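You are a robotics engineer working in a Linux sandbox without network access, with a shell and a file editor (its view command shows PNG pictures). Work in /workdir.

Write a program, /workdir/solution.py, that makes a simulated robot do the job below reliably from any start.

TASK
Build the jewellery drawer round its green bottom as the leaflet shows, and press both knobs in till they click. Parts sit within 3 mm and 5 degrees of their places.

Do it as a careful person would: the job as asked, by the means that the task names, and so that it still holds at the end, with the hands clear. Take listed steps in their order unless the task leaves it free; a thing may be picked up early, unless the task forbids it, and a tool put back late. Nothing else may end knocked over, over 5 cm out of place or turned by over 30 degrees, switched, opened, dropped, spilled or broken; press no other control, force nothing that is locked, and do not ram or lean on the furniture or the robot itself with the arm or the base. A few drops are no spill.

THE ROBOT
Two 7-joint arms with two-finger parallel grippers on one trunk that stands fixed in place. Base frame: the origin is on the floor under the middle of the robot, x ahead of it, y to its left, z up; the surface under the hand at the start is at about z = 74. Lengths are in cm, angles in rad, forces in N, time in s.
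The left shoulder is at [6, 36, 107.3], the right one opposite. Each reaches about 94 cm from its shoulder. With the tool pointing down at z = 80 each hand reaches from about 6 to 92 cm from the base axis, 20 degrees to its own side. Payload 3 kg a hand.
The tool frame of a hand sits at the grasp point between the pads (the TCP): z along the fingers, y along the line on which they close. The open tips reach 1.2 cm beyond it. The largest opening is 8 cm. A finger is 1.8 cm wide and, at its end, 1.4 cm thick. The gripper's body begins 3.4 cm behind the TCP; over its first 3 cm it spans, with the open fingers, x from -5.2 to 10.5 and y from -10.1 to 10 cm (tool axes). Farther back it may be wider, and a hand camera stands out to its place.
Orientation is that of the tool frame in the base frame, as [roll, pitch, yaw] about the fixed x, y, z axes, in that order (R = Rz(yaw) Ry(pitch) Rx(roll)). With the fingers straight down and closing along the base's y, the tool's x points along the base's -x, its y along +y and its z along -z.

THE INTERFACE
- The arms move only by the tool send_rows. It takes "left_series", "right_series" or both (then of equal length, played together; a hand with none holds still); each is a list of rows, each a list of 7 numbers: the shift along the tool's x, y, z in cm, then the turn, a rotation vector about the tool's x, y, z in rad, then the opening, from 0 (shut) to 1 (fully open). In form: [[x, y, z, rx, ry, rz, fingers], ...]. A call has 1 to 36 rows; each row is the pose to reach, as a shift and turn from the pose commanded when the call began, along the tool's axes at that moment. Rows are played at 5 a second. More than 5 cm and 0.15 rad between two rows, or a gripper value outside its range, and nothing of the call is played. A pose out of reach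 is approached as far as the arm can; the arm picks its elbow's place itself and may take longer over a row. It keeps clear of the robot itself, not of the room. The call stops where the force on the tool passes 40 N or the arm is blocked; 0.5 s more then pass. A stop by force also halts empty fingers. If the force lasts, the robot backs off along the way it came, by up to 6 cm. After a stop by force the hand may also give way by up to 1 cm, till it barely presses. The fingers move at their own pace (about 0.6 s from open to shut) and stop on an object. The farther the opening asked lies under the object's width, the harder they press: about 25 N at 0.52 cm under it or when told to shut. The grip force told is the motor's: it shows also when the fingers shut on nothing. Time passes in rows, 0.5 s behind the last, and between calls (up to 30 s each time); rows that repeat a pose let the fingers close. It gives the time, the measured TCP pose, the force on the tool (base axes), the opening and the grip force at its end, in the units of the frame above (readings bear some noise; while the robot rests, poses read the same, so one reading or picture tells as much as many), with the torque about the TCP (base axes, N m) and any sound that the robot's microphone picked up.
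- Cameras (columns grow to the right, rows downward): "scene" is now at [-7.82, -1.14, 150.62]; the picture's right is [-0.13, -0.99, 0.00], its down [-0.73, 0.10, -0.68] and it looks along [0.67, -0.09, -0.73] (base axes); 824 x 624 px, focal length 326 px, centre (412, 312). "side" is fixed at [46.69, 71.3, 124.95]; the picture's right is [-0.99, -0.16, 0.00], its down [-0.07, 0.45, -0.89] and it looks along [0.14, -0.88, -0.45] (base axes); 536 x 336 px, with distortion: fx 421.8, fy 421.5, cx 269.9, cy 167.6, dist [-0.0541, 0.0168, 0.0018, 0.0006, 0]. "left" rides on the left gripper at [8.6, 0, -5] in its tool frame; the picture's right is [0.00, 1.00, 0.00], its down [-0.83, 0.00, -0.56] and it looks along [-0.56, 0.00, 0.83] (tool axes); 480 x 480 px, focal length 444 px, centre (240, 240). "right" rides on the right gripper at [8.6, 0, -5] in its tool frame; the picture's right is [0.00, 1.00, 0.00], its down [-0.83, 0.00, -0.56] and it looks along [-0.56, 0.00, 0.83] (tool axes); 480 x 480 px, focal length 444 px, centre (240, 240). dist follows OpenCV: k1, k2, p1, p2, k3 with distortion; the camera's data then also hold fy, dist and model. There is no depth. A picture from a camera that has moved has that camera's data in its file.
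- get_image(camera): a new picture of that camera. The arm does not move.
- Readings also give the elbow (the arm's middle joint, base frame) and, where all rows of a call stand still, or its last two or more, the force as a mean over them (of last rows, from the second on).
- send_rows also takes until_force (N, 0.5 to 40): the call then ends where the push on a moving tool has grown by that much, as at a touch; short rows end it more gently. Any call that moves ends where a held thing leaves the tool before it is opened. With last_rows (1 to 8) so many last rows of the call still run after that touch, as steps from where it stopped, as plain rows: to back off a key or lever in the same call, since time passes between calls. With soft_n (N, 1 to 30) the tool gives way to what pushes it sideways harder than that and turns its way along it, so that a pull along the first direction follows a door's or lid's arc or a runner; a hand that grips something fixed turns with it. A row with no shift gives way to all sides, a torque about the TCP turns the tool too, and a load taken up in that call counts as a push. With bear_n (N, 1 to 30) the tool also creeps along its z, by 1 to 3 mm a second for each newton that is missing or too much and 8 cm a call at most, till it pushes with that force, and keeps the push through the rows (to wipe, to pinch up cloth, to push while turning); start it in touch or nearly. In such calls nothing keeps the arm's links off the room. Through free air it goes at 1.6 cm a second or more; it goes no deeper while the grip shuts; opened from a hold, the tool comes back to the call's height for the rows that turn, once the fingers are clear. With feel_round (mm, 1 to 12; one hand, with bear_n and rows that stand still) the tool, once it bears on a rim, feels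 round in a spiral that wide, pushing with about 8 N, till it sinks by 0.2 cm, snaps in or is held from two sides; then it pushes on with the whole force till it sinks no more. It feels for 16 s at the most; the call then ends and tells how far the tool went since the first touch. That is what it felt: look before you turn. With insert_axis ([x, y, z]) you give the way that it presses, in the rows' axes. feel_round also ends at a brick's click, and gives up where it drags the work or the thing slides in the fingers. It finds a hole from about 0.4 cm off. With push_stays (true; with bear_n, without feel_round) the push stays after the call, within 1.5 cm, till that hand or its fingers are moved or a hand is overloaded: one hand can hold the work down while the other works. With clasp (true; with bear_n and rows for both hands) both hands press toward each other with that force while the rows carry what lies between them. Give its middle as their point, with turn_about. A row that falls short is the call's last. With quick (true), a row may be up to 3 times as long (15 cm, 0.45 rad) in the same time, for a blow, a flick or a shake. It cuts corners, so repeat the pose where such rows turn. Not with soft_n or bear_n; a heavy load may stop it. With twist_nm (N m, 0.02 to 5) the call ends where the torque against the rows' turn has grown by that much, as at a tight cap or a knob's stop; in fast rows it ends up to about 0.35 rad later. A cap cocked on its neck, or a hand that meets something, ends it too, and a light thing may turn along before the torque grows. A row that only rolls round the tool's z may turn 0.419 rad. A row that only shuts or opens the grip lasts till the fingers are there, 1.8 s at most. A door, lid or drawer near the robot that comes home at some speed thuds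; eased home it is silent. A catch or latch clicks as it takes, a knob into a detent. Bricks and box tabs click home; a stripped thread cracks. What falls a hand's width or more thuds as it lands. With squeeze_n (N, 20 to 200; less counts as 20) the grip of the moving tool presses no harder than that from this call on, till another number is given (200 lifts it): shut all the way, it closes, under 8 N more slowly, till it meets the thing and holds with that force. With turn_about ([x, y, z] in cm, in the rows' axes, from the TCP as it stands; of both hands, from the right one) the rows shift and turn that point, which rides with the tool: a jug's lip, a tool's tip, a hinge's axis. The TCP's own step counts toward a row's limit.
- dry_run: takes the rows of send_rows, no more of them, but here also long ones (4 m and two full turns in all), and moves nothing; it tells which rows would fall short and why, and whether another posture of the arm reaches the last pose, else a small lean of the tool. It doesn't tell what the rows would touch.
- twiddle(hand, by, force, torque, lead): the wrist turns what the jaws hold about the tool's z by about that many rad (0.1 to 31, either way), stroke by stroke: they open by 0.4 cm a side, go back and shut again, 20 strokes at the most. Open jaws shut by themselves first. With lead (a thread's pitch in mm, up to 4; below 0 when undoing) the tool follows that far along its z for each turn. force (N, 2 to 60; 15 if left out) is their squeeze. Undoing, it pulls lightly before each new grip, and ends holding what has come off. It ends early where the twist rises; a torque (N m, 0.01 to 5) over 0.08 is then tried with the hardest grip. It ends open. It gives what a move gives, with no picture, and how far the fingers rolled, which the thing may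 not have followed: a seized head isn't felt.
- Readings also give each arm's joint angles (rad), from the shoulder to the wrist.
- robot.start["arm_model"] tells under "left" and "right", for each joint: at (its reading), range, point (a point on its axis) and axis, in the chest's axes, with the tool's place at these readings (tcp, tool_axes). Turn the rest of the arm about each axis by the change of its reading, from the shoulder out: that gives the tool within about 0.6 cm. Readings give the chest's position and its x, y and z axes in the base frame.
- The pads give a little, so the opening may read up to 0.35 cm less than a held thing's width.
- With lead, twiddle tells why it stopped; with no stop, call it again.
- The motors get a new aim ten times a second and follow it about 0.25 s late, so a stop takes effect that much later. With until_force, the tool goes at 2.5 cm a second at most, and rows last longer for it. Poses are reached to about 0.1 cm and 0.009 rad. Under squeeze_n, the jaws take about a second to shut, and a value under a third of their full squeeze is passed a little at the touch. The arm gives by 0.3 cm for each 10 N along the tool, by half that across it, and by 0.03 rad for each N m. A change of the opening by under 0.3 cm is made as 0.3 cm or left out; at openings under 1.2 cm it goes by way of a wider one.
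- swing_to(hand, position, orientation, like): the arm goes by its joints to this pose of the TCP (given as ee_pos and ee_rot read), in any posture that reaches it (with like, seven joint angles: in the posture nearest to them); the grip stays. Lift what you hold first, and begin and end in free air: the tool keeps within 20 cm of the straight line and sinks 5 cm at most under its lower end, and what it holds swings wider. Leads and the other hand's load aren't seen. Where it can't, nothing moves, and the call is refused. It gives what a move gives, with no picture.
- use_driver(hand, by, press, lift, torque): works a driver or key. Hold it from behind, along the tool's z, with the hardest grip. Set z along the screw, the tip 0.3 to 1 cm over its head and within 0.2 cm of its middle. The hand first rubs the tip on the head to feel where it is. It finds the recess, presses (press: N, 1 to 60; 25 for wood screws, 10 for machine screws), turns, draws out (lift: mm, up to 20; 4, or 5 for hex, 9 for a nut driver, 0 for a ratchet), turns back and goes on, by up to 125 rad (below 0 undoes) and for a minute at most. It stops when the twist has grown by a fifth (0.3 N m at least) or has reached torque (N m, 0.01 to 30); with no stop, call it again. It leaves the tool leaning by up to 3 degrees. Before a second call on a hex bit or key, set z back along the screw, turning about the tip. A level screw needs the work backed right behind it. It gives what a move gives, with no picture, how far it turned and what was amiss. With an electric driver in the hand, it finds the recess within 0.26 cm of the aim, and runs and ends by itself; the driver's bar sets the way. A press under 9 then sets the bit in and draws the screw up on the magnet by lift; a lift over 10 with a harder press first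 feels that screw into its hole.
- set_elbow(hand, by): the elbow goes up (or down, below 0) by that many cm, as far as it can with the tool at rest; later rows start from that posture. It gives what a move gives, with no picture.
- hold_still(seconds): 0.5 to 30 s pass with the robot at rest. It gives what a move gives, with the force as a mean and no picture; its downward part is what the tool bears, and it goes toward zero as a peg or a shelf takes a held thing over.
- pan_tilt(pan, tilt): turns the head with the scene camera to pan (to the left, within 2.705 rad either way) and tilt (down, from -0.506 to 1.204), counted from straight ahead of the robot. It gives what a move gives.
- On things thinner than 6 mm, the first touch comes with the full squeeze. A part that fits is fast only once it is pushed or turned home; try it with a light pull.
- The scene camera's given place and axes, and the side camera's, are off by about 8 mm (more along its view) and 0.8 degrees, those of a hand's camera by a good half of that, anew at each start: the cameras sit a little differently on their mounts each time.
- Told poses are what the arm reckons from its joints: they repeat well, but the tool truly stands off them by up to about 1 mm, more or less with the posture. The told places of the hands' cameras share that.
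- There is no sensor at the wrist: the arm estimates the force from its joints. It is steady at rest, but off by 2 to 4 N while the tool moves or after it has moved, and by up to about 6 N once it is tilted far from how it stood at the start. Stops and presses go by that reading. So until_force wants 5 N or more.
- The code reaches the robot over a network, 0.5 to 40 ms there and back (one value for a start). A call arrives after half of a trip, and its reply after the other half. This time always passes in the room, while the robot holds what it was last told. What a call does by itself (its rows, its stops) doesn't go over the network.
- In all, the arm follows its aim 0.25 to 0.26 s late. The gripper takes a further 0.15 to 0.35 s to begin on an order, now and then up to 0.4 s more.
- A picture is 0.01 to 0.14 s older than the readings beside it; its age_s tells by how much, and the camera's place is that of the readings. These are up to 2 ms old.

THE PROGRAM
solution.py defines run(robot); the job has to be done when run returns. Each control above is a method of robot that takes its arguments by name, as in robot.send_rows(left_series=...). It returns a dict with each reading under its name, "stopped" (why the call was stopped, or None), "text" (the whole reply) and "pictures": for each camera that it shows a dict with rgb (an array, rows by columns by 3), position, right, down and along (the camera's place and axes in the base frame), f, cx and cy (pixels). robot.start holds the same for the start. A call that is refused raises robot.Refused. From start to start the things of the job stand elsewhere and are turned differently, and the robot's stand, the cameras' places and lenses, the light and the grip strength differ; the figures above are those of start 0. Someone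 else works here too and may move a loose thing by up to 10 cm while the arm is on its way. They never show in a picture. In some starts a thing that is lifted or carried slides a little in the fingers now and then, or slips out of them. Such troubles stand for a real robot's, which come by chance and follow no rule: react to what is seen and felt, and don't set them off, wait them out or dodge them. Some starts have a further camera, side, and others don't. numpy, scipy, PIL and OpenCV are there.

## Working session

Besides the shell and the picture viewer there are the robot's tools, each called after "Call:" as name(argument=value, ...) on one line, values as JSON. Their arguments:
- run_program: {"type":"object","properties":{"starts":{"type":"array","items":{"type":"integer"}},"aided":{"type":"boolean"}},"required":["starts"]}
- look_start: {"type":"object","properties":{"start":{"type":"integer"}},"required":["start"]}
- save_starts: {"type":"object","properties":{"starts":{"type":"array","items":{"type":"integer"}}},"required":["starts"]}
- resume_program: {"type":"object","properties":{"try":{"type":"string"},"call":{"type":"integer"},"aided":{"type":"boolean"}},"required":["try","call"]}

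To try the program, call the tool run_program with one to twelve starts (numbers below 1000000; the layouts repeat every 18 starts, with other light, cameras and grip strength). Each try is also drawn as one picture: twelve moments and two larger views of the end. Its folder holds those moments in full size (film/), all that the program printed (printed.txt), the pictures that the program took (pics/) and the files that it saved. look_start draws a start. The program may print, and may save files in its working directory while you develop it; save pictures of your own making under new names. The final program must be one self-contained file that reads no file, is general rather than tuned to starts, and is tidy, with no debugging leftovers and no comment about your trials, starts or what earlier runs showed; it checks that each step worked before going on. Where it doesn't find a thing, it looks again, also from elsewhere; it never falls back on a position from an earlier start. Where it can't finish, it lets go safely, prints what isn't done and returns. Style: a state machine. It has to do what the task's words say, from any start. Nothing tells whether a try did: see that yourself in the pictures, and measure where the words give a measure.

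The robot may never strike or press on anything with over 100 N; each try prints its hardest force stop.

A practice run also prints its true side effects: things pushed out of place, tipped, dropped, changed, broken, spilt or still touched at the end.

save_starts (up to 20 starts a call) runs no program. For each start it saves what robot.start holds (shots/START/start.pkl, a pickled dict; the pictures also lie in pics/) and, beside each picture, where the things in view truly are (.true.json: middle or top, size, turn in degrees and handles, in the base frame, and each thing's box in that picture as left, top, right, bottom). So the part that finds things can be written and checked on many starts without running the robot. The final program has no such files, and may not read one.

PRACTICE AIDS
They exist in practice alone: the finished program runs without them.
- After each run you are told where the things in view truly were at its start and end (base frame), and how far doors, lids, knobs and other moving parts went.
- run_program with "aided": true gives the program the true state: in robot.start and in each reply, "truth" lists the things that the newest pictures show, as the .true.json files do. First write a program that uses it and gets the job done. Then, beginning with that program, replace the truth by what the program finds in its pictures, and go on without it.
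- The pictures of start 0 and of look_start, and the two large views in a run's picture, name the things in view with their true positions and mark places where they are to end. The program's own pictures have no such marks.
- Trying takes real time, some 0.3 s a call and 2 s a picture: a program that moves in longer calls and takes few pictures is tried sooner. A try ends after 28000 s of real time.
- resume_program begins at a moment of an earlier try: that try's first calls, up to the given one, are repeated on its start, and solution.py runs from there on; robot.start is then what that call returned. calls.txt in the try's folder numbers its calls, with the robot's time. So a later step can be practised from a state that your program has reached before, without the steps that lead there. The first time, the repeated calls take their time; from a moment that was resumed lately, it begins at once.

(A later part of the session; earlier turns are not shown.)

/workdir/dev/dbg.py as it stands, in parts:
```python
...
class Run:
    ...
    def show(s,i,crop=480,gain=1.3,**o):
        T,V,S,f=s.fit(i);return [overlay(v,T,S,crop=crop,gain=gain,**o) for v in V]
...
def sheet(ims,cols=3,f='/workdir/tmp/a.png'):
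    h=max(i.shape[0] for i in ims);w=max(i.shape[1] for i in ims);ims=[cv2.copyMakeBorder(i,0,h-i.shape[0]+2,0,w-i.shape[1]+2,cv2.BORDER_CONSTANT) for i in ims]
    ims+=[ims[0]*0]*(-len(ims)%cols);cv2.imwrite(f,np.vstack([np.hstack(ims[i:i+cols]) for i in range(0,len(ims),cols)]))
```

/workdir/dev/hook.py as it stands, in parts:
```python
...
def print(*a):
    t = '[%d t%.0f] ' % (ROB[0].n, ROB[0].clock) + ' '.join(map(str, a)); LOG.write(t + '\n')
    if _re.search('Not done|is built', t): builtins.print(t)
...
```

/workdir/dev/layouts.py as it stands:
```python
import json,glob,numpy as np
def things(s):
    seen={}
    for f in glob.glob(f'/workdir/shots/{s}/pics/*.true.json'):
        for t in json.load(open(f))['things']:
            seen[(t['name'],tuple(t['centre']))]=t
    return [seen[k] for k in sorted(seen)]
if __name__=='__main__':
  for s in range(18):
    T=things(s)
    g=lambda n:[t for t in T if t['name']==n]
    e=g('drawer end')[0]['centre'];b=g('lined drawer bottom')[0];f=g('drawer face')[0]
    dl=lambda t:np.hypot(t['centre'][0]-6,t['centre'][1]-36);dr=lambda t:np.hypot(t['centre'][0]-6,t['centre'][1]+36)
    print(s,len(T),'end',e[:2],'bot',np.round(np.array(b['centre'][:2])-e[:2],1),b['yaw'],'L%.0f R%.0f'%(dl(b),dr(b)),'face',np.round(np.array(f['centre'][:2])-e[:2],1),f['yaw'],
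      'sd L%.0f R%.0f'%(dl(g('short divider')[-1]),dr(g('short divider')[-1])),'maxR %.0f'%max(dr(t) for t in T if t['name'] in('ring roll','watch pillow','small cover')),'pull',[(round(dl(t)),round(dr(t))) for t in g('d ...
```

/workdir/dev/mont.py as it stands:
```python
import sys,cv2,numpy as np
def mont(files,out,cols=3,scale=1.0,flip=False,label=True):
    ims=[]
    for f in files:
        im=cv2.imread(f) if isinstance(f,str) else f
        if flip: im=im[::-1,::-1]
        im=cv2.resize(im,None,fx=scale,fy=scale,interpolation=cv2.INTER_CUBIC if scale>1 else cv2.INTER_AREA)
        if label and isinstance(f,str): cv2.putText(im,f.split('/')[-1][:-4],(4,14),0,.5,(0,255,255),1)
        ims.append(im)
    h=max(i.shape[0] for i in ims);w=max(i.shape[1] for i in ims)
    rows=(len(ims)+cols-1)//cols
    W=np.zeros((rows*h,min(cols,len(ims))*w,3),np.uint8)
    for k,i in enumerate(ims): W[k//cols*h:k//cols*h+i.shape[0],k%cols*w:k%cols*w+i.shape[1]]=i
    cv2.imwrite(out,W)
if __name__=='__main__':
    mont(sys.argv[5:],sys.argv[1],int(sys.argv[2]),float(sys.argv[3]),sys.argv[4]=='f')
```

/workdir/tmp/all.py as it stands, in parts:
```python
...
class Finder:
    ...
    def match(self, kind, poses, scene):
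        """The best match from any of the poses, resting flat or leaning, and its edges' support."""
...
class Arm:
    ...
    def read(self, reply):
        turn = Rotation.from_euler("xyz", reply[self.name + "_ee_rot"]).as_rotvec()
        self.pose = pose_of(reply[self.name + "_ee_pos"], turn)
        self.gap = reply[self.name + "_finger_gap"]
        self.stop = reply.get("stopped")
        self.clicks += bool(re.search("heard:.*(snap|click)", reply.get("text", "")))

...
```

View /workdir/runs/017_start0/film.png

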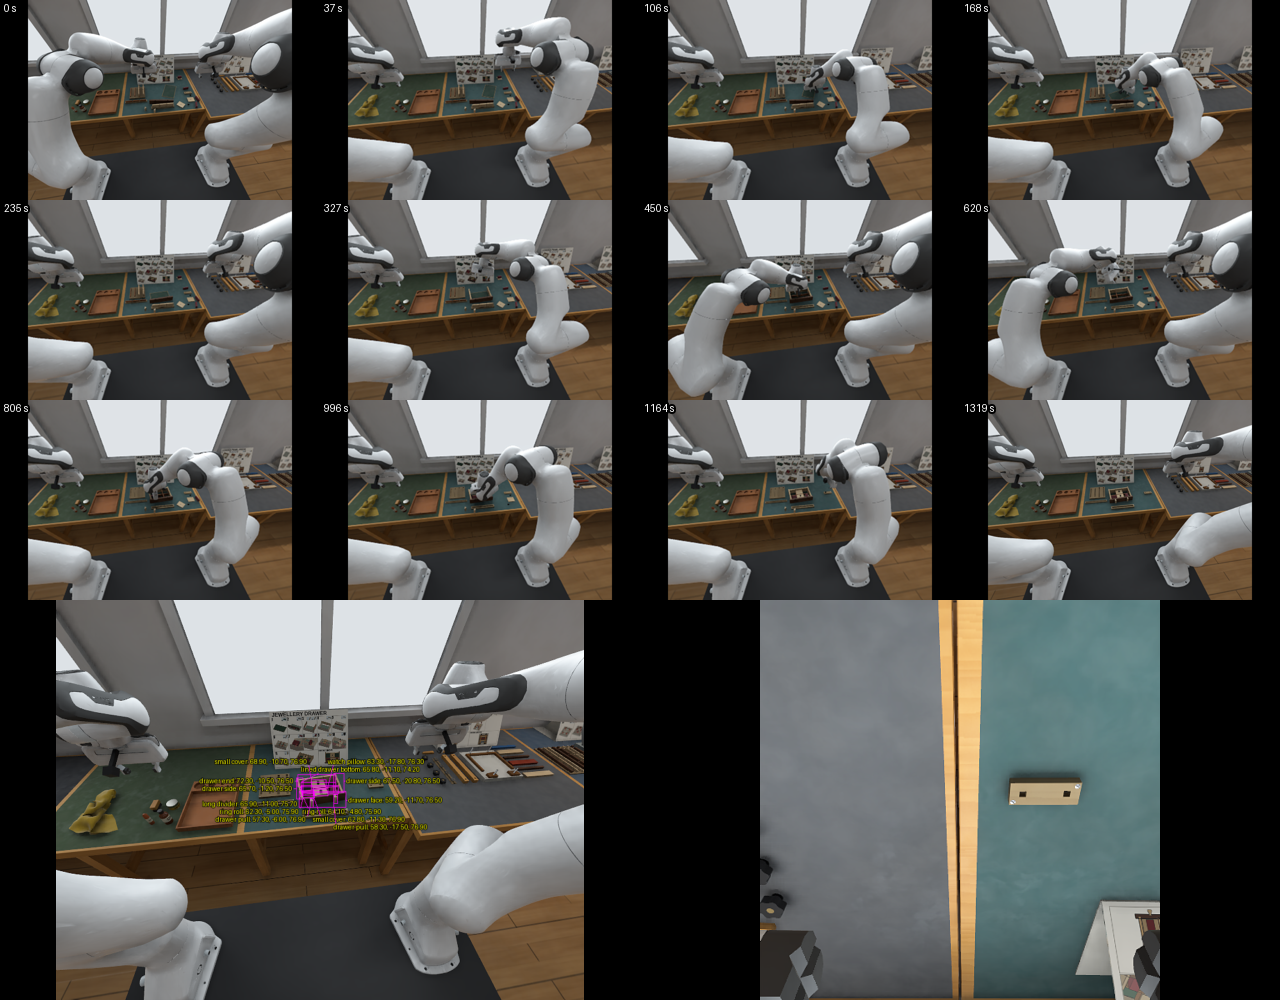

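```bash
cd /workdir && cat dev/dbg.py && awk '/^== pick #3[2-4]/{f=1} f{print} /#370 /{exit}' runs/017_start0/log.txt | cut -c1-170
```

```text
exec(open('/workdir/dev/off.py').read())
def things_of(ds): return [Thing(k,p,None if c is None else Shape([Hull(h) for h in c]),st) for k,p,c,st in ds]
class Run:
    def __init__(s,pre):
        s.dir=glob.glob(f'/workdir/runs/{pre}*')[0];d=pickle.load(open(s.dir+'/debug.pkl','rb'));s.V,s.F,s.S=d['views'],d['fits'],d['snaps'];s.arms={n:FA(n) for n in('left','right')}
    def view(s,n):
        d=s.V[n];a=s.arms[d['hand']];a.pose=d['tool'];a.gap=d['gap'];a.mat=d['mat']
        if n>44 or not np.allclose(d['correction'],np.eye(4)): a.correction=d['correction']
        T=d['told'];return View(dict(rgb=cv2.imread(s.dir+'/v%04d.jpg'%n)[...,::-1],f=d['f'],cx=d['cx'],cy=d['cy'],position=T[:3,3],right=T[:3,0],down=T[:3,1],along=T[:3,2]),a)
    def fit(s,k):
        f=s.F[k];V=[s.view(n) for n in f['views']]
        for v,l in zip(V,f['loads']):
            if l: v.load=things_of(l)[0]
        return things_of(f['things']),V,things_of(f['scene']),f
    def show(s,i,crop=480,gain=1.3,**o):
        T,V,S,f=s.fit(i);return [overlay(v,T,S,crop=crop,gain=gain,**o) for v in V]
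    def raw(s,n,gain=1.3): return (255*(cv2.imread(s.dir+'/v%04d.jpg'%n)/255.)**(1/gain)).astype(np.uint8)
def sheet(ims,cols=3,f='/workdir/tmp/a.png'):
    h=max(i.shape[0] for i in ims);w=max(i.shape[1] for i in ims);ims=[cv2.copyMakeBorder(i,0,h-i.shape[0]+2,0,w-i.shape[1]+2,cv2.BORDER_CONSTANT) for i in ims]
    ims+=[ims[0]*0]*(-len(ims)%cols);cv2.imwrite(f,np.vstack([np.hstack(ims[i:i+cols]) for i in range(0,len(ims),cols)]))
== pick #328 ('short divider', 'left', 'left divider', 'lean 0.00', 'width 0.6 open 2.0', '')
  #329 t431 r n21  p[ 51.78 -50.08 105.86] F[ 1.  1. -2.] gap7.97  
  #330 t434 l n14  p[71.81 13.79 85.61] F[ 0.  2. -0.] gap8.00  
  fit272 short divider [331] sup 0.83/0.69 n 90 [-0.   -0.01 -0.05] [ 0.    -0.     0.003]
  #332 t436 l n8  p[71.79 13.88 79.83] F[0. 1. 0.] gap1.98  
  fit273 short divider [331, 333] sup 0.73/0.73 n 178 [ 0.    0.   -0.08] [-0.    -0.    -0.001]
  #334 t438 l n3  p[71.77 13.86 78.83] F[-0.  1.  0.] gap1.98  
  #335 t440 l n9 until=8 p[71.76 13.87 76.59] F[0. 0. 0.] gap1.98  
  #336 t442 l n6 squee=60 p[71.76 13.87 76.59] F[0. 0. 0.] gap0.56  
  fit274 short divider [337] sup 0.90/0.40 n 38 [-0.04 -0.02 -0.01] [ 0. -0. -0.]
  fit275 short divider [337] sup 0.83/0.41 n 41 [-0.   -0.   -0.01] [ 0. -0. -0.]
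  fit276 short divider [337] sup 0.83/0.41 n 41 [ 0.   -0.   -0.01] [ 0.  0. -0.]
  #338 t443 l n4  p[71.79 13.87 77.79] F[-1.  0. -2.] gap0.56  
== approach #338 
  #339 t445 l n4  p[71.78 13.81 83.09] F[-3.  2. -1.] gap0.56  
  #340 t447 l n10  p[63.96 -8.03 86.23] F[-1.  2.  1.] gap0.56  
  fit277 short divider [341] sup 0.65/0.43 n 66 [-0.    0.01 -0.  ] [ 0.001 -0.001  0.   ]
  fit278 short divider [341] sup 0.65/0.44 n 65 [ 0.01  0.   -0.01] [ 0.001 -0.004 -0.   ]
  fit279 short divider [341] sup 0.65/0.44 n 65 [0.01 0.   0.02] [ 0.001 -0.008 -0.   ]
  fit280 short divider [341] sup 0.66/0.44 n 66 [-0.03  0.01  0.12] [ 0.002 -0.014 -0.   ]
  fit281 6 [341] sup 0.60/0.47 n 833 [ 0.07 -0.03 -0.05] [-0.  0. -0.]
== align #341 
  #342 t450 l n8  p[64.   -7.97 82.08] F[-2.  1.  1.] gap0.56  
  fit282 short divider [343] sup 0.59/0.49 n 85 [ 0.   -0.01 -0.  ] [ 0.    -0.001 -0.   ]
  fit283 short divider [343] sup 0.61/0.50 n 84 [-0.01 -0.    0.07] [ 0.001 -0.01  -0.   ]
  fit284 short divider [343] sup 0.60/0.51 n 85 [-0.  -0.   0.1] [ 0.001 -0.016 -0.   ]
  fit285 short divider [343] sup 0.60/0.50 n 85 [-0.03 -0.01  0.17] [ 0.001 -0.021 -0.001]
  fit286 6 [341, 343] sup 0.61/0.51 n 1423 [-0.01 -0.01 -0.04] [-0.  0.  0.]
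  #344 t451 l n2  p[64.   -8.   81.61] F[-1.  1.  1.] gap0.56  
== lower #344 
  #345 t452 l n6 until=7 p[64.02 -8.02 80.69] F[ 1.  1. -1.] gap0.56  
  fit287 short divider [346] sup 0.65/0.43 n 57 [-0.01  0.03 -0.  ] [ 0.    -0.    -0.002]
  fit288 short divider [346] sup 0.66/0.42 n 55 [-0.02  0.03 -0.  ] [-0.     0.    -0.002]
  fit289 short divider [346] sup 0.67/0.42 n 55 [-0.03  0.03 -0.01] [-0.     0.002 -0.002]
  fit290 short divider [346] sup 0.66/0.42 n 56 [-0.02  0.03 -0.02] [-0.     0.004 -0.002]
  #347 t454 l n6 until=7 p[63.92 -8.   79.77] F[-0.  1. -0.] gap0.56  
  fit291 short divider [348] sup 0.53/0.39 n 71 [-0.   -0.02 -0.  ] [-0.    -0.001 -0.001]
  fit292 short divider [348] sup 0.55/0.41 n 72 [-0.03 -0.02  0.02] [-0.     0.    -0.001]
  fit293 short divider [348] sup 0.56/0.41 n 74 [-0.06 -0.03  0.01] [-0.001  0.006 -0.002]
  fit294 short divider [348] sup 0.59/0.41 n 73 [-0.11 -0.03  0.03] [-0.002  0.011 -0.002]
  #349 t456 l n6 until=7 p[64.   -8.03 78.9 ] F[-1.  0.  1.] gap0.56  
  fit295 short divider [350] sup 0.71/0.34 n 40 [-0.    0.02 -0.  ] [-0.    -0.    -0.001]
  fit296 short divider [350] sup 0.72/0.37 n 42 [ 0.01  0.02 -0.02] [-0.     0.    -0.001]
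  fit297 short divider [350] sup 0.73/0.37 n 41 [ 0.01  0.02 -0.02] [-0.    -0.002 -0.001]
  fit298 short divider [350] sup 0.71/0.36 n 43 [ 0.02  0.02 -0.04] [-0.     0.    -0.001]
  #351 t458 l n6 until=7 p[63.98 -7.95 78.04] F[-0.  2. -1.] gap0.56  
  fit299 short divider [352] sup 0.58/0.00 n 41 [ 0. -0. -0.] [-0.    -0.    -0.001]
  fit300 short divider [352] sup 0.60/0.00 n 42 [-0.   -0.01 -0.02] [-0.     0.    -0.001]
  fit301 short divider [352] sup 0.60/0.00 n 41 [-0.   -0.01 -0.01] [-0.    -0.003 -0.001]
  fit302 short divider [352] sup 0.60/0.00 n 43 [-0.01 -0.01 -0.02] [-0.     0.001 -0.001]
  #353 t460 l n6 until=7 p[64.   -7.97 77.18] F[-1.  0. -1.] gap0.56  
  fit303 short divider [354] sup 0.46/0.00 n 30 [ 0.   -0.01  0.  ] [-0.  0. -0.]
  fit304 short divider [354] sup 0.49/0.00 n 31 [ 0.   -0.01  0.01] [-0.  0. -0.]
  fit305 short divider [354] sup 0.45/0.00 n 31 [-0.   -0.01  0.  ] [-0.     0.003 -0.   ]
  fit306 short divider [354] sup 0.49/0.00 n 31 [-0.01 -0.01  0.01] [-0.     0.001 -0.   ]
  fit307 short divider [354] sup 0.37/0.00 n 17 [-0.12 -0.03  0.19] [-0.003  0.028  0.001]
  fit308 short divider [354] sup 0.44/0.00 n 20 [-0.1  -0.02  0.26] [-0.003  0.038  0.001]
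  fit309 short divider [354] sup 0.49/0.00 n 20 [-0.04 -0.02  0.2 ] [-0.003  0.034  0.   ]
  fit310 short divider [354] sup 0.61/0.00 n 23 [-0.03 -0.01 -0.17] [ 0.003 -0.041 -0.001]
  fit311 short divider [354] sup 0.00/0.00 n 10 [0. 0. 0.] [0. 0. 0.]
  fit312 short divider [354] sup 0.00/0.00 n 8 [0. 0. 0.] [0. 0. 0.]
[354 t460] the short divider has moved 1.52 cm in the fingers
[354 t460] the short divider is caught 0.16 cm over its seat
  #355 t463 l n13  p[63.97 -7.96 82.19] F[-1.  2.  2.] gap0.56  
== align #355 
  #356 t465 l n6  p[63.95 -7.97 82.33] F[-1.  2. -1.] gap0.56  
  fit313 short divider [357] sup 0.46/0.05 n 96 [ 0.    0.03 -0.  ] [-0.    -0.    -0.002]
  fit314 short divider [357] sup 0.50/0.19 n 94 [ 0.14  0.04 -0.04] [-0.    -0.    -0.001]
  fit315 short divider [357] sup 0.50/0.20 n 92 [0.19 0.04 0.04] [ 0.003 -0.031 -0.001]
  fit316 short divider [357] sup 0.50/0.20 n 92 [0.22 0.04 0.05] [ 0.004 -0.04  -0.001]
  fit317 6 [341, 357] sup 0.52/0.42 n 1507 [-0.    0.03 -0.03] [-0.  0. -0.]
  #358 t466 l n2  p[63.96 -7.86 81.87] F[-1.  0. -1.] gap0.56  
  #359 t467 l n2  p[64.05 -7.97 81.84] F[-2.  2. -1.] gap0.56  
== lower #359 
  #360 t468 l n6 until=7 p[64.03 -7.93 80.94] F[-1. -0. -1.] gap0.56  
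  fit318 short divider [361] sup 0.48/0.04 n 44 [ 0.   -0.01 -0.  ] [ 0. -0.  0.]
  fit319 short divider [361] sup 0.57/0.23 n 45 [-0.02 -0.02 -0.35] [ 0.001 -0.01   0.   ]
  fit320 short divider [361] sup 0.63/0.27 n 42 [ 0.02 -0.01  0.01] [ 0.006 -0.066  0.   ]
  fit321 short divider [361] sup 0.63/0.28 n 42 [ 0.04 -0.01  0.  ] [ 0.007 -0.066  0.   ]
[361 t468] the short divider has moved 0.43 cm in the fingers
[361 t468] the short divider is caught 3.82 cm over its seat
  #362 t470 l n4  p[64.   -7.92 82.36] F[-0.  2.  1.] gap0.56  
== align #362 
  #363 t471 l n4  p[64.02 -8.01 82.43] F[-1.  0. -2.] gap0.56  
  fit322 short divider [364] sup 0.52/0.23 n 96 [-0.  0. -0.] [ 0.    -0.001 -0.001]
  fit323 short divider [364] sup 0.52/0.23 n 96 [-0.    0.    0.04] [ 0.001 -0.006 -0.001]
  fit324 short divider [364] sup 0.56/0.47 n 90 [0.26 0.02 0.32] [ 0.008 -0.081  0.001]
  fit325 short divider [364] sup 0.58/0.48 n 86 [0.21 0.02 0.45] [ 0.009 -0.094  0.   ]
[364 t471] the short divider has moved 1.09 cm in the fingers
  fit326 6 [341, 364] sup 0.57/0.47 n 1524 [-0.01 -0.02 -0.03] [-0.  0. -0.]
  #365 t473 l n4  p[63.97 -8.03 81.62] F[ 0. -0. -0.] gap0.56  
== lower #365 
  #366 t474 l n6 until=7 p[63.92 -8.01 80.72] F[ 0.  1. -0.] gap0.56  
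  fit327 short divider [367] sup 0.57/0.41 n 80 [0.01 0.01 0.01] [ 0.     0.002 -0.001]
  fit328 short divider [367] sup 0.57/0.41 n 79 [-0.03  0.01  0.09] [-0.     0.003 -0.001]
  fit329 short divider [367] sup 0.57/0.43 n 80 [-0.06  0.    0.02] [-0.002  0.018 -0.002]
  fit330 short divider [367] sup 0.58/0.43 n 80 [-0.09  0.    0.04] [-0.002  0.018 -0.002]
  #368 t476 l n6 until=7 p[63.93 -8.02 79.9 ] F[1. 2. 1.] gap0.56  
  fit331 short divider [369] sup 0.54/0.38 n 72 [0.01 0.   0.01] [-0.001  0.002 -0.002]
  fit332 short divider [369] sup 0.53/0.37 n 72 [0.   0.   0.02] [-0.001  0.003 -0.002]
  fit333 short divider [369] sup 0.57/0.39 n 72 [-0.04 -0.   -0.02] [-0.002  0.016 -0.003]
  fit334 short divider [369] sup 0.58/0.37 n 71 [-0.04 -0.   -0.04] [-0.002  0.019 -0.003]
  #370 t478 l n6 until=7 p[63.94 -8.07 78.98] F[1. 1. 0.] gap0.56  
```

```bash
cd /workdir && cat dev/off.py | sed -n 1,60p; cat > tmp/v.py <<'E'
exec(open('/workdir/dev/dbg.py').read())
R=Run('017_start0')
sheet([R.show(k)[0] for k in (274,282,295,303,310,318)])
E
export OMP_NUM_THREADS=1 OPENBLAS_NUM_THREADS=1; python3 tmp/v.py
```

```text
import sys,pickle,glob,time,json
import numpy as np,cv2
sys.path.insert(0,'/workdir/dev')
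from mont import mont
import layouts
src=''.join(open(f).read() for f in sorted(glob.glob('/workdir/dev/p[0-9]*.py')))
exec(compile(src,'all','exec'))
open('/workdir/tmp/all.py','w').write(src)
np.set_printoptions(precision=3,suppress=True,linewidth=160)
class FA:
    def __init__(s,n): s.name=n;s.correction=np.eye(4);s.mat=np.log([87,116,117])
def mkview(d,arm):
    t=d['tool']
    if isinstance(t,tuple): T=np.eye(4);T[:3,:3]=t[1];T[:3,3]=t[0];t=T
    arm.pose=t;arm.gap=d.get('gap',8);return View(d,arm)
def survey(s,cal=True):
    f=glob.glob(f'/workdir/runs/*_start{s}/survey.pkl')[0]
    arms={n:FA(n) for n in('left','right')}
    V=[mkview(d,arms[d['hand']]) for d in pickle.load(open(f,'rb'))]
    if cal:
        c=f'/workdir/tmp/cal{s}.pkl'
        try:
            for n,m in pickle.load(open(c,'rb')).items(): arms[n].correction=m
        except FileNotFoundError:
            for a in arms.values(): calibrate(a,[v for v in V if v.arm is a])
            pickle.dump({n:a.correction for n,a in arms.items()},open(c,'wb'))
    return V,arms
STARTS=[0,19,20,22,24,25,28,29,31,33]
def truth(s):
    K={'lined drawer bottom':'bottom','drawer face':'face','drawer end':'end','ring roll':'roll','watch pillow':'pillow','small cover':'cover','drawer pull':'pull'}
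    T=layouts.things(s%18);out=[]
    ys=max(t['centre'][1] for t in T if t['name']=='drawer side')
    for t in T:
        k=K.get(t['name'],t['name'])
        if k=='drawer side': k='left side' if t['centre'][1]==ys else 'right side'
        if k in SHAPES: out.append(Thing(k,shift(*t['centre'][:2],t['foot_top_z'][0])@spin(Z,np.radians(t['yaw']))))
    e=[t for t in out if t.kind=='end'][0].pose[:3,3]
    out.append(Thing('stand',shift(e[0]+15.8,e[1]-29,74)@spin(Z,np.pi/2)))
    return out
def overlay(v,things,scene=(),k=2,crop=True,pad=25,gain=1.):
    tr=v.outline(things,scene);P,r=tr[:,:3],tr[:,12]>0;px=v.project(P)[0]
    im=(255*(v.rgb[...,::-1]/255.)**(1/gain)).astype(np.uint8)
    x0=y0=0
    if crop and len(px):
        x0,y0=np.maximum(px.min(0)-pad,0).astype(int);x1,y1=(px.max(0)+pad).astype(int);im=im[y0:y1,x0:x1]
        if crop is not True: k=crop/max(im.shape[:2])
    im=cv2.resize(im,None,fx=k,fy=k,interpolation=cv2.INTER_CUBIC)
    for p,q in zip(px,r): cv2.circle(im,tuple(np.rint(((p-[x0,y0]+.5)*k-.5)*8).astype(int)),7,(0,255,255) if q else (255,0,255),-1,cv2.LINE_AA,3)
    return im
A3={n:FA(n) for n in('left','right')}
for n,x in pickle.load(open('/workdir/dev/cal3.pkl','rb')).items(): A3[n].correction=pose_of(x[:3],x[3:6])
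def v3(name,hand=None):
    d=pickle.load(open(glob.glob(f'/workdir/runs/00[3456]_start3/{name}.pkl')[0],'rb'));return mkview(d,A3[d.get('hand',hand)])
def plan_view(J,extra=(),k=7):
    im=np.full((int(80*k),int(110*k),3),255,np.uint8)
    f=lambda p:np.rint(np.c_[(55-p[:,1])*k,(105-p[:,0])*k]).astype(np.int32)
    for t in [*J.scene,*extra]:
        for so in t.shape.solids: cv2.polylines(im,[cv2.convexHull(f(carry(t.pose,so.corners)))],True,(0,0,0) if t not in extra else (0,0,255),1,cv2.LINE_AA)
    cv2.polylines(im,[cv2.convexHull(f(J.mat.corners))],True,(0,160,0),1)
    for y in(36,-36): cv2.circle(im,tuple(f(np.array([[6,y]]))[0].tolist()),int(80*k),(255,200,200),1)
```

View /workdir/tmp/a.png

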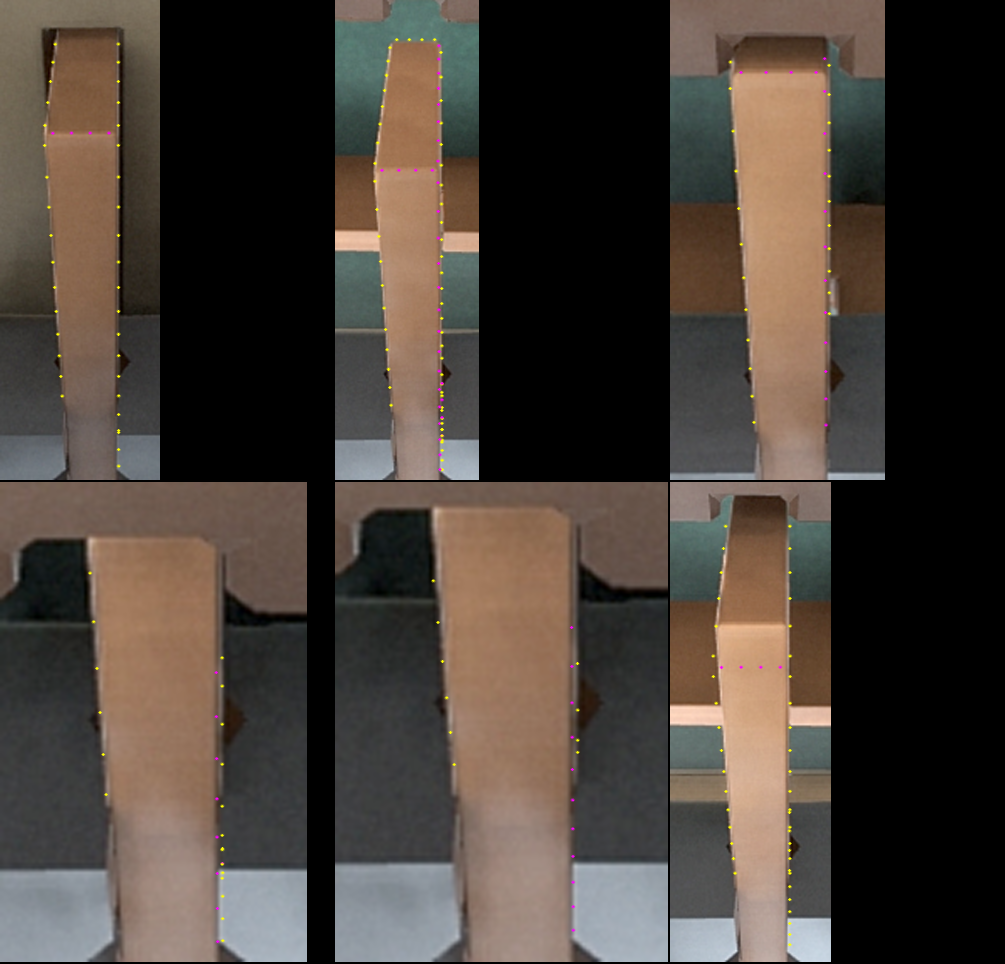

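```bash
cd /workdir && cat > dev/ctx.py <<'E'
import sys,glob,re
# ctx.py RUN from to [nofit]
d=glob.glob(f'/workdir/runs/{sys.argv[1]}*')[0];a,b=int(sys.argv[2]),int(sys.argv[3]);n=0
for l in open(d+'/log.txt'):
    m=re.match(r'\s*#(\d+)|\[(\d+) |== \w+ #(\d+)|\s*fit\d+ .*?(\d+)\] sup',l)
    if m: n=max(n,int(next(g for g in m.groups() if g)))
    if a<=n<=b and not(len(sys.argv)>4 and l.startswith('  fit')): print(l.rstrip()[:150])
E
python3 dev/ctx.py 017_start0 250 268; python3 dev/ctx.py 017_start24 249 258
```

```text
  fit164 end [250] sup 0.94/0.61 n 49 [-0.  0. -0.] [-0. -0. -0.]
  fit165 end [250] sup 0.94/0.61 n 49 [-0.    0.02 -0.02] [-0.001 -0.    -0.   ]
  fit166 end [250] sup 0.94/0.61 n 49 [-0.    0.02 -0.02] [-0.002 -0.    -0.   ]
  fit167 end [250] sup 0.94/0.61 n 49 [-0.    0.02 -0.03] [-0.002 -0.    -0.   ]
  fit168 4 [248, 250] sup 0.61/0.54 n 355 [-0.01  0.   -0.05] [ 0.     0.    -0.001]
  #251 t350 r n2  p[ 72.12 -10.48  83.73] F[ 0.  0. -2.] gap0.96
  #252 t351 r n2  p[ 72.11 -10.49  83.73] F[ 1.  0. -2.] gap0.96
  #253 t352 r n2  p[ 72.11 -10.48  83.73] F[ 0.  0. -2.] gap0.96
  #254 t352 r n2  p[ 72.04 -10.53  83.79] F[ 1.  0. -3.] gap0.96
== lower #254
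  #255 t354 r n6 until=7 p[ 72.04 -10.5   82.92] F[ 0.  0. -2.] gap0.96
  fit169 end [256] sup 0.92/0.60 n 49 [-0.01  0.    0.  ] [ 0.    -0.     0.001]
  fit170 end [256] sup 0.92/0.60 n 49 [-0.01  0.02 -0.  ] [ 0.002 -0.     0.001]
  fit171 end [256] sup 0.93/0.61 n 49 [-0.01  0.04  0.03] [0.009 0.    0.001]
  fit172 end [256] sup 0.93/0.60 n 47 [-0.01  0.04  0.02] [0.009 0.    0.   ]
  #257 t356 r n6 until=7 p[ 72.1  -10.56  82.31] F[-1. -1.  2.] gap0.99
  fit173 end [258] sup 0.91/0.59 n 49 [-0.   -0.01 -0.03] [ 0.004 -0.     0.001]
  fit174 end [258] sup 0.93/0.60 n 49 [-0.01  0.03 -0.08] [0.004 0.    0.001]
  fit175 end [258] sup 0.94/0.62 n 49 [-0.01  0.06  0.  ] [0.023 0.001 0.   ]
  fit176 end [258] sup 0.94/0.62 n 49 [-0.01  0.06 -0.  ] [0.023 0.001 0.   ]
  #259 t358 r n6 until=7 p[ 72.01 -10.52  81.23] F[-0.  1. -1.] gap0.99
  fit177 end [260] sup 0.76/0.20 n 49 [-0.01 -0.   -0.02] [ 0.003 -0.    -0.   ]
  fit178 end [260] sup 0.92/0.59 n 49 [-0.02  0.   -0.13] [ 0.007 -0.    -0.   ]
  fit179 end [260] sup 0.95/0.63 n 49 [-0.02  0.05 -0.  ] [ 0.038  0.002 -0.001]
  fit180 end [260] sup 0.95/0.62 n 47 [-0.02  0.05 -0.  ] [ 0.038  0.002 -0.001]
[260 t358] the end has moved 0.39 cm in the fingers
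[260 t358] the end is caught 2.84 cm over its seat
  #261 t360 r n8  p[ 71.98 -10.48  84.12] F[-0.  1. -3.] gap0.99
== align #261
  #262 t361 r n3  p[ 72.03 -10.47  84.3 ] F[-1.  0. -2.] gap0.99
  fit181 end [263] sup 0.93/0.60 n 49 [ 0.03  0.01 -0.  ] [-0.     0.001  0.002]
  fit182 end [263] sup 0.94/0.63 n 51 [ 0.03  0.06 -0.04] [-0.001  0.001  0.002]
  fit183 end [263] sup 0.94/0.63 n 51 [ 0.03  0.06 -0.06] [-0.004  0.001  0.002]
  fit184 end [263] sup 0.94/0.63 n 50 [ 0.03  0.07 -0.08] [-0.007  0.001  0.002]
  fit185 4 [248, 263] sup 0.63/0.52 n 348 [ 0.02  0.   -0.04] [0. 0. 0.]
  #264 t362 r n2  p[ 72.06 -10.47  83.77] F[ 0.  1. -1.] gap0.99
== lower #264
  #265 t364 r n6 until=7 p[ 72.05 -10.49  82.94] F[0. 1. 0.] gap0.99
  fit186 end [266] sup 0.94/0.62 n 49 [-0.    0.01  0.01] [-0.001 -0.    -0.   ]
  fit187 end [266] sup 0.94/0.62 n 49 [-0.    0.03 -0.01] [-0. -0. -0.]
  fit188 end [266] sup 0.94/0.62 n 49 [-0.    0.03 -0.01] [-0.002 -0.    -0.   ]
  fit189 end [266] sup 0.94/0.62 n 49 [-0.01  0.04 -0.02] [-0.002 -0.    -0.   ]
  #267 t366 r n6 until=7 p[ 72.12 -10.44  82.13] F[-0.  0. -0.] gap0.99
  fit190 end [268] sup 0.94/0.62 n 49 [-0.01  0.   -0.  ] [ 0.    -0.    -0.001]
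  fit191 end [268] sup 0.94/0.62 n 49 [-0.01  0.02 -0.02] [-0.    -0.    -0.001]
  fit192 end [268] sup 0.94/0.62 n 49 [-0.01  0.02 -0.03] [-0.001 -0.    -0.001]
  fit193 end [268] sup 0.94/0.62 n 49 [-0.01  0.03 -0.03] [-0.002 -0.    -0.001]
  #249 t340 r n2  p[70.52 -5.31 83.85] F[-2.  2. -2.] gap0.97
  #250 t341 r n2  p[70.58 -5.31 83.81] F[-2.  2. -1.] gap0.97
== lower #250
  #251 t343 r n6 until=7 p[70.61 -5.33 83.11] F[-2. -1.  1.] gap0.97
  fit188 end [252] sup 0.80/0.64 n 88 [-0.    0.    0.01] [-0.001  0.     0.001]
  fit189 end [252] sup 0.80/0.64 n 87 [ 0.   -0.02  0.04] [0.001 0.001 0.001]
  fit190 end [252] sup 0.80/0.64 n 87 [ 0.   -0.01  0.04] [0.003 0.001 0.001]
  fit191 end [252] sup 0.80/0.64 n 87 [ 0.   -0.02  0.06] [0.004 0.001 0.001]
  #253 t345 r n6 until=7 p[70.54 -5.24 82.18] F[-2. -0. -2.] gap0.97
  fit192 end [254] sup 0.71/0.37 n 87 [ 0.03 -0.01 -0.02] [0.003 0.003 0.004]
  fit193 end [254] sup 0.77/0.58 n 89 [ 0.02  0.04 -0.17] [0.009 0.    0.003]
  fit194 end [254] sup 0.81/0.65 n 88 [0.01 0.1  0.01] [0.051 0.001 0.002]
  fit195 end [254] sup 0.80/0.65 n 88 [ 0.01  0.11 -0.02] [0.049 0.001 0.001]
[254 t345] the end has moved 0.54 cm in the fingers
[254 t345] the end is caught 3.75 cm over its seat
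  #255 t346 r n5  p[70.56 -5.27 84.11] F[-2.  1. -2.] gap0.97
== align #255
  #256 t348 r n4  p[70.57 -5.29 84.32] F[-2.  0. -2.] gap0.97
  fit196 end [257] sup 0.79/0.65 n 88 [-0.  0.  0.] [-0.001  0.001  0.   ]
  fit197 end [257] sup 0.79/0.65 n 87 [-0.    0.    0.01] [0.    0.001 0.   ]
  fit198 end [257] sup 0.79/0.65 n 87 [-0.    0.01  0.01] [0.001 0.001 0.   ]
  fit199 end [257] sup 0.80/0.65 n 88 [-0.    0.01  0.02] [0.001 0.001 0.   ]
  fit200 4 [243, 257] sup 0.67/0.61 n 422 [ 0.02 -0.01 -0.12] [0.    0.    0.001]
  #258 t349 r n2  p[70.56 -5.3  83.8 ] F[-2. -1. -0.] gap0.97
== lower #258
```

```bash
cd /workdir && python3 dev/ctx.py 017_start0 688 766 nofit | grep -v FLAW | cut -c1-125; python3 dev/ctx.py 017_start24 490 502 | cut -c1-125
```

```text
  #688 t855 r n7  p[ 62.48 -11.23  94.5 ] F[ 1.  1. -2.] gap7.97
  #690 t857 r n8  p[69.75 -8.02 94.18] F[ 1.  1. -3.] gap7.97
== plan #691
== pick #692 ('pillow', 'right', None, 'lean 0.70', 'width 4.9 open 7.3', 'skew')
  #693 t866 r n35  p[ 87.71 -41.66  83.8 ] F[ 2. -0. -2.] gap7.97
  #695 t868 r n9  p[ 91.22 -39.62  79.39] F[ 2.  1. -2.] gap7.28
  #697 t870 r n3  p[ 91.71 -39.45  78.63] F[ 1.  2. -1.] gap7.28
  #698 t872 r n9 until=8 p[ 92.98 -38.93  76.96] F[ 3.  0. -2.] gap7.28
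  #699 t874 r n6 squee=25 p[ 93.09 -38.95  77.  ] F[ 2. -0. -3.] gap5.42
  #700 t876 r n6  p[ 93.09 -38.95  77.  ] F[ 2.  0. -3.] gap7.22
[700 t876] pick: the pillow is not in the fingers, which have shut to 5.4 cm
== plan #700
== search #700
  #701 dry right hand would fall short: row 2, 3, 4, 5, 6 (row 2: the arm is stretched; short by 1.8 cm and 0.209 rad; anothe
  #703 t878 r n5  p[ 93.07 -38.9   83.83] F[ 4.  1. -3.] gap7.22
  #704 t880 r n8  p[ 81.67 -43.56  98.07] F[ 2.  2. -2.] gap8.00
  #708 t887 r n29  p[ 89.38 -38.28  90.17] F[ 2.  1. -4.] gap8.00
  #710 t893 r n29  p[ 86.11 -41.81  88.74] F[-1.  2.  0.] gap8.00
[711 t893] found the pillow at [ 93.6 -38.8  75.8]
== plan #711
== check #711
  #714 t898 r n12  p[ 66.29 -11.04  94.86] F[ 0.  1. -3.] gap8.00
  #716 t902 r n16  p[ 66.73 -13.14  94.7 ] F[ 1.  1. -1.] gap8.00
== plan #717
== pick #718 ('pillow', 'right', None, 'lean 0.70', 'width 4.9 open 7.3', 'skew')
  #719 t908 r n18  p[ 87.48 -41.17  85.03] F[ 1.  2. -4.] gap8.00
  #721 t910 r n8  p[ 91.19 -39.68  80.6 ] F[ 3.  1. -1.] gap7.28
  #723 t911 r n3  p[ 91.68 -39.53  79.83] F[ 2.  0. -1.] gap7.28
  #724 t913 r n9 until=8 p[ 93.01 -38.96  78.14] F[ 1.  2. -2.] gap7.28
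  #725 t916 r n6 squee=25 p[ 93.02 -38.97  78.14] F[ 2.  2. -2.] gap4.93
  #727 t917 r n4  p[ 93.03 -39.02  79.38] F[ 1.  3. -4.] gap4.93
== set_down #727
  #728 t918 r n4  p[ 92.99 -38.99  84.82] F[ 2.  1. -4.] gap4.93
  #729 t921 r n9  p[ 67.99 -30.14  84.79] F[ 3.  1. -3.] gap4.93
  #730 t922 r n7  p[ 67.96 -30.07  80.05] F[ 2.  2. -2.] gap4.93
  #731 t926 r n13 until=6 p[ 68.03 -30.09  78.1 ] F[ 3.  2. -3.] gap4.93 stopped in row 12: TOUCH
== let_go #731
  #732 t927 r n6  p[ 68.03 -30.1   78.1 ] F[ 3.  2. -3.] gap5.95
  #733 t929 r n5  p[ 68.   -30.07  80.56] F[ 3.  1. -5.] gap5.95
  #736 t930 r n3  p[ 67.99 -30.05  83.84] F[ 4. -1. -3.] gap5.95
  #737 t934 r n14  p[ 72.05 -28.36  90.16] F[ 0.  1. -2.] gap8.00
  #739 t936 r n6  p[ 66.34 -31.61  90.28] F[ 2.  2. -0.] gap8.00
== plan #740
== pick #741 ('pillow', 'right', 'pillow', 'lean 0.00', 'width 2.6 open 4.0', '')
  #742 t939 r n12  p[ 69.39 -30.    86.46] F[ 1.  0. -1.] gap8.00
  #744 t941 r n8  p[ 69.3  -29.99  80.64] F[-0.  2.  0.] gap4.00
  #746 t942 r n3  p[ 69.31 -29.93  79.64] F[0. 2. 0.] gap4.00
  #747 t944 r n9 until=8 p[ 69.32 -29.91  77.52] F[-1.  1.  1.] gap4.00
  #748 t947 r n6 squee=25 p[ 69.32 -29.92  77.51] F[-1.  1.  1.] gap2.54
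  #750 t948 r n4  p[ 69.33 -29.93  78.68] F[-2.  1. -1.] gap2.54
== approach #750
  #751 t949 r n4  p[ 69.28 -29.96  84.24] F[ 2.  1. -1.] gap2.54
  #752 t953 r n15  p[ 63.43 -17.42  87.44] F[ 0.  0. -1.] gap2.54
== align #753
  #754 t955 r n8  p[ 63.39 -17.49  83.39] F[1. 2. 1.] gap2.54
  #756 t956 r n2  p[ 63.4  -17.51  82.87] F[0. 2. 2.] gap2.54
  #757 t957 r n2  p[ 63.39 -17.5   82.87] F[0. 2. 2.] gap2.54
== lower #757
  #758 t959 r n6 until=7 p[ 63.34 -17.52  82.05] F[-0.  2.  1.] gap2.54
  #759 t961 r n6 until=7 p[ 63.21 -17.64  81.27] F[-0.  2. -1.] gap2.54
  #760 t962 r n6 until=7 p[ 63.19 -17.8   80.44] F[ 1.  2. -0.] gap2.54
  #761 t964 r n6 until=7 p[ 63.24 -17.75  79.69] F[ 1.  2. -1.] gap2.54
  #762 t966 r n6 until=7 p[ 63.17 -17.7   78.92] F[ 1.  2. -0.] gap2.54
[763 t966] the pillow has moved 0.18 cm in the fingers
== let_go #763
  #764 t968 r n6  p[ 63.17 -17.7   78.8 ] F[1. 2. 0.] gap3.04
  #765 t969 r n5  p[ 63.12 -17.73  81.34] F[-0.  1. -2.] gap3.04
== check #765
  #490 t625 r n2  p[59.06  0.46 83.1 ] F[-1.  1. -2.] gap5.58
  #491 t626 r n2  p[59.06  0.46 83.1 ] F[-1.  1. -2.] gap5.58
  #492 t627 r n2  p[58.97  0.55 83.1 ] F[-0.  0. -2.] gap5.58
  #493 t628 r n2  p[59.06  0.54 83.09] F[-1.  1. -2.] gap5.58
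== lower #493
  #494 t630 r n6 until=7 p[59.06  0.51 82.31] F[-1.  0. -3.] gap5.58
  #495 t632 r n6 until=7 p[58.94  0.59 81.48] F[-2.  0. -1.] gap5.58
  #496 t633 r n6 until=7 p[58.81  0.66 80.65] F[-3. -0. -1.] gap5.58
  fit470 roll [497] sup 0.78/0.64 n 43 [0.01 0.01 0.03] [-0.001  0.     0.001]
  fit471 roll [497] sup 0.89/0.62 n 43 [-0.12  0.   -0.11] [ 0.    -0.004 -0.   ]
  fit472 roll [497] sup 0.90/0.66 n 43 [-0.13  0.   -0.09] [ 0.001 -0.013 -0.   ]
  fit473 roll [497] sup 0.80/0.65 n 42 [-0.    0.01  0.05] [-0.001 -0.004  0.001]
[497 t633] the roll has moved 0.17 cm in the fingers
[497 t633] the roll is caught 2.41 cm over its seat
  #498 t635 r n7  p[58.81  0.64 83.41] F[-2.  0. -2.] gap5.58
== align #498
  #499 t636 r n3  p[59.17  0.51 83.7 ] F[-2.  1. -1.] gap5.58
  fit474 roll [500] sup 0.63/0.40 n 103 [ 0.01 -0.03 -0.04] [-0. -0. -0.]
  fit475 roll [500] sup 0.84/0.78 n 96 [ 0.07 -0.02  0.08] [-0.002  0.031  0.001]
  fit476 roll [500] sup 0.78/0.71 n 118 [ 0.07 -0.01 -0.06] [ 0.005 -0.127 -0.001]
  fit477 roll [500] sup 0.78/0.71 n 115 [ 0.08 -0.01 -0.06] [ 0.005 -0.123 -0.001]
[500 t636] the roll has moved 0.15 cm in the fingers
  fit478 10 [486, 500] sup 0.62/0.59 n 1188 [-0.03  0.   -0.1 ] [-0.    -0.     0.001]
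  #501 t638 r n3  p[59.02  0.47 83.18] F[-0. -0. -0.] gap5.58
  #502 t639 r n2  p[59.01  0.48 83.18] F[-0. -0. -0.] gap5.58
```

```bash
cd /workdir && python3 dev/ctx.py 017_start29 62 104 | grep -v FLAW | cut -c1-125; echo; python3 dev/ctx.py 017_start29 453 490 nofit | grep -v FLAW | cut -c1-125; grep FLIP runs/017_start24/log.txt | cut -c1-170
```

```text
  #62 t115 r n6  p[ 59.95 -21.17  75.42] F[-0. -1. -1.] gap2.24
  #63 t117 r n9  p[ 59.94 -21.14  80.63] F[-2. -1. -3.] gap2.24
  #66 t118 r n3  p[ 59.93 -21.21  83.75] F[-1. -0. -3.] gap2.24
  #67 t121 r n9  p[ 60.16 -17.95  86.92] F[-1.  1.  0.] gap7.99
  #69 t123 r n8  p[ 59.04 -23.43  87.24] F[ 1.  1. -1.] gap7.99
  fit5 knob [68, 70] sup 0.83/0.76 n 209 [-0.25  0.32  0.  ] [-0.     0.    -0.018]
== plan #70
== slide_bottom #70
  #72 t126 r n12  p[66.46  0.6  95.48] F[ 0.  0. -0.] gap7.99
  fit6 bottom [73] sup 0.98/0.98 n 532 [-0.02 -0.01 -0.16] [ 0.    -0.     0.001]
  #74 t128 r n5  p[67.89 -2.22 83.91] F[ 2.  1. -2.] gap2.97
  #75 t130 r n8  p[67.88 -2.19 76.87] F[ 0. -0.  1.] gap2.97
  #76 t132 r n10 until=6 p[67.92 -2.13 75.7 ] F[ 1. -1. -1.] gap2.98 stopped in row 10: TOUCH
  #77 t133 r n3  p[67.97 -2.1  75.69] F[-2. -2.  7.] gap3.00
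  #78 t135 r n7  p[66.18 -1.2  75.7 ] F[ 3. -1.  5.] gap2.95
  #79 t137 r n5  p[65.98 -1.1  76.83] F[ 1.  0. -0.] gap2.97
  #81 t138 r n5  p[65.98 -1.13 83.8 ] F[-0.  1. -2.] gap2.97
  #82 t140 r n7  p[64.78  1.75 95.47] F[0. 1. 0.] gap7.99
  fit7 bottom [83] sup 0.47/0.02 n 532 [ 0.8  -0.07 -0.17] [-0.    -0.    -0.046]
[83 t140] slide_bottom: the bottom is not where it was
== plan #83
== search #83
  #87 t142 r n4  p[ 64.89   1.43 101.18] F[ 0.  1. -1.] gap7.99
  #89 t145 r n12  p[ 62.98  -5.62 100.85] F[ 0.  0. -1.] gap7.99
  #91 t148 r n12  p[ 71.53 -12.91  97.99] F[ 0.  1. -1.] gap7.99
  #96 t150 r n8  p[65.81  5.86 96.08] F[-0.  1. -0.] gap7.99
  #98 t154 r n12  p[65.13  0.03 96.01] F[-0.  0. -2.] gap7.99
  #100 t156 r n12  p[71.23 -5.76 94.03] F[-1.  0.  1.] gap7.99
[101 t156] found the bottom at [67.3  3.2 74.3]
== plan #101
== check #101
  #104 t159 r n8  p[66.06  6.2  94.47] F[-0.  2. -0.] gap7.99

[453 t542] the short divider has moved 1.64 cm in the fingers
[453 t542] the short divider is caught 0.31 cm over its seat
  #454 t545 l n13  p[66.78 -3.05 82.08] F[ 1.  1. -2.] gap0.55
[454 t545] lower: the short divider does not go in
== put_back #454
== set_down #454
  #455 t546 l n2  p[66.73 -3.05 84.5 ] F[ 1.  2. -1.] gap0.55
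  #456 t548 l n11  p[70.49 27.93 84.6 ] F[2. 1. 0.] gap0.55
  #457 t550 l n6  p[70.51 27.98 80.07] F[1. 1. 1.] gap0.55
  #458 t554 l n21 until=6 p[70.6  28.02 77.52] F[1. 1. 1.] gap0.55 stopped in row 16: TOUCH
[458 t554] set_down: something is in the way of the short divider
== put_back #458
== set_down #458
  #459 t556 l n5  p[70.57 27.98 84.54] F[ 1.  2. -1.] gap0.55
  #460 t559 l n14  p[50.92 16.68 84.57] F[1. 2. 0.] gap0.55
  #461 t561 l n7  p[50.94 16.76 79.82] F[1. 1. 1.] gap0.55
  #462 t566 l n21 until=6 p[50.95 16.71 76.24] F[1. 1. 1.] gap0.55 stopped in row 21: TOUCH
== let_go #462
  #463 t568 l n6  p[50.95 16.71 76.24] F[1. 1. 0.] gap1.55
  #464 t570 l n8  p[50.98 16.71 80.63] F[ 0.  1. -1.] gap1.55
  #467 t571 l n3  p[50.92 16.68 83.77] F[ 1.  0. -1.] gap1.55
  #468 t573 l n7  p[50.99 11.64 93.27] F[ 2.  2. -1.] gap7.99
  #470 t575 l n8  p[53.37 19.15 92.91] F[2. 0. 0.] gap7.99
== plan #471
== review #471
  #472 t577 l n5  p[ 53.39  19.12 105.06] F[ 2.  1. -0.] gap7.99
  #473 t581 l n19  p[ 52.03  50.05 105.94] F[ 1.  0. -0.] gap7.99
  #474 t582 r n2  p[ 52.03 -49.98 106.04] F[1. 0. 0.] gap7.99
  #475 t583 r n2  p[ 52.03 -49.98 106.04] F[0. 0. 0.] gap7.99
  #476 t585 l n8  p[ 46.15  38.29 104.49] F[ 1.  0. -0.] gap7.99
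  #478 t587 l n6  p[ 60.22  37.33 104.74] F[-1.  1. -0.] gap7.99
  #480 t588 l n5  p[ 69.89  34.17 105.8 ] F[1. 2. 0.] gap7.99
  #482 t590 l n8  p[ 66.45  10.69 105.89] F[ 1.  0. -0.] gap7.99
  #484 t592 l n5  p[ 58.58  13.83 105.32] F[1. 1. 0.] gap7.99
  #486 t594 l n6  p[ 46.07  15.32 104.52] F[ 0.  1. -0.] gap7.99
  #488 t598 l n16  p[ 52.42  14.09 106.2 ] F[ 1.  2. -1.] gap7.99
  #490 t601 l n12  p[ 70.57  17.77 106.75] F[1. 1. 0.] gap7.99
  #640 t814 r n6  p[ 52.01 -49.98 106.03] F[-3.  1. -1.] gap7.99   FLIP [0.894, -0.431, -1.103, 2.288, -0.431, 1.101, 0.037]
  #643 t818 r n8  p[ 46.01 -38.38 104.62] F[-3.  1. -1.] gap7.99   FLIP [1.051, -0.108, -1.138, 2.154, 0.037, 1.613, 0.237]
  #663 t844 r n10  p[ 51.99 -49.98 106.06] F[-1. -0. -1.] gap7.99   FLIP [0.915, -0.454, -1.117, 2.288, -0.459, 1.108, 0.058]
  #732 t938 r n13  p[ 66.76 -37.84  82.96] F[-3.  0. -1.] gap1.28   FLIP [1.237, 1.196, -1.105, 2.098, 0.974, 0.408, 0.684]
  #745 t952 r n3  p[ 66.58 -37.97  83.79] F[-1. -0. -2.] gap1.87   FLIP [1.281, 1.244, -1.133, 2.117, 0.963, 0.391, 0.731]
  #821 t1059 r n3  p[ 66.68 -37.99  83.78] F[-2.  1. -3.] gap1.87   FLIP [1.203, 1.086, -1.107, 2.192, -0.298, 0.197, -1.319]
```

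```bash
cd /workdir && ls runs/017_start0 | grep -v '^v0' ; ls runs/017_start0/pics | head -3; du -sh runs; df -h /workdir | tail -1; cat dev/sub.py; tail -3 runs/017_start0/calls.txt
```

```text
calls.txt
debug.pkl
film
film.png
log.txt
pics
printed.txt
solution.py
v1000.jpg
v1004.jpg
v1006.jpg
v1015.jpg
v1028.jpg
v1030.jpg
000_left.json
000_left.png
000_right.json
1.2G	runs
/dev/vda        252G  2.7G   79G   4% /
def sub(f,*pairs):
    f='/workdir/dev/'+{'0':'p0_math','1':'p1_shapes','2':'p2_vision','3':'p3_arm','4':'p4_plan','5':'p5_job'}.get(str(f),f)+'.py';p=open(f).read()
    for a,b in zip(pairs[::2],pairs[1::2]):
        assert p.count(a)==1,(f,a,p.count(a))
        p=p.replace(a,b)
    open(f,'w').write(p)
1033 1317.2 s send_rows
1034 1318.3 s send_rows
1035 1319.5 s send_rows
```

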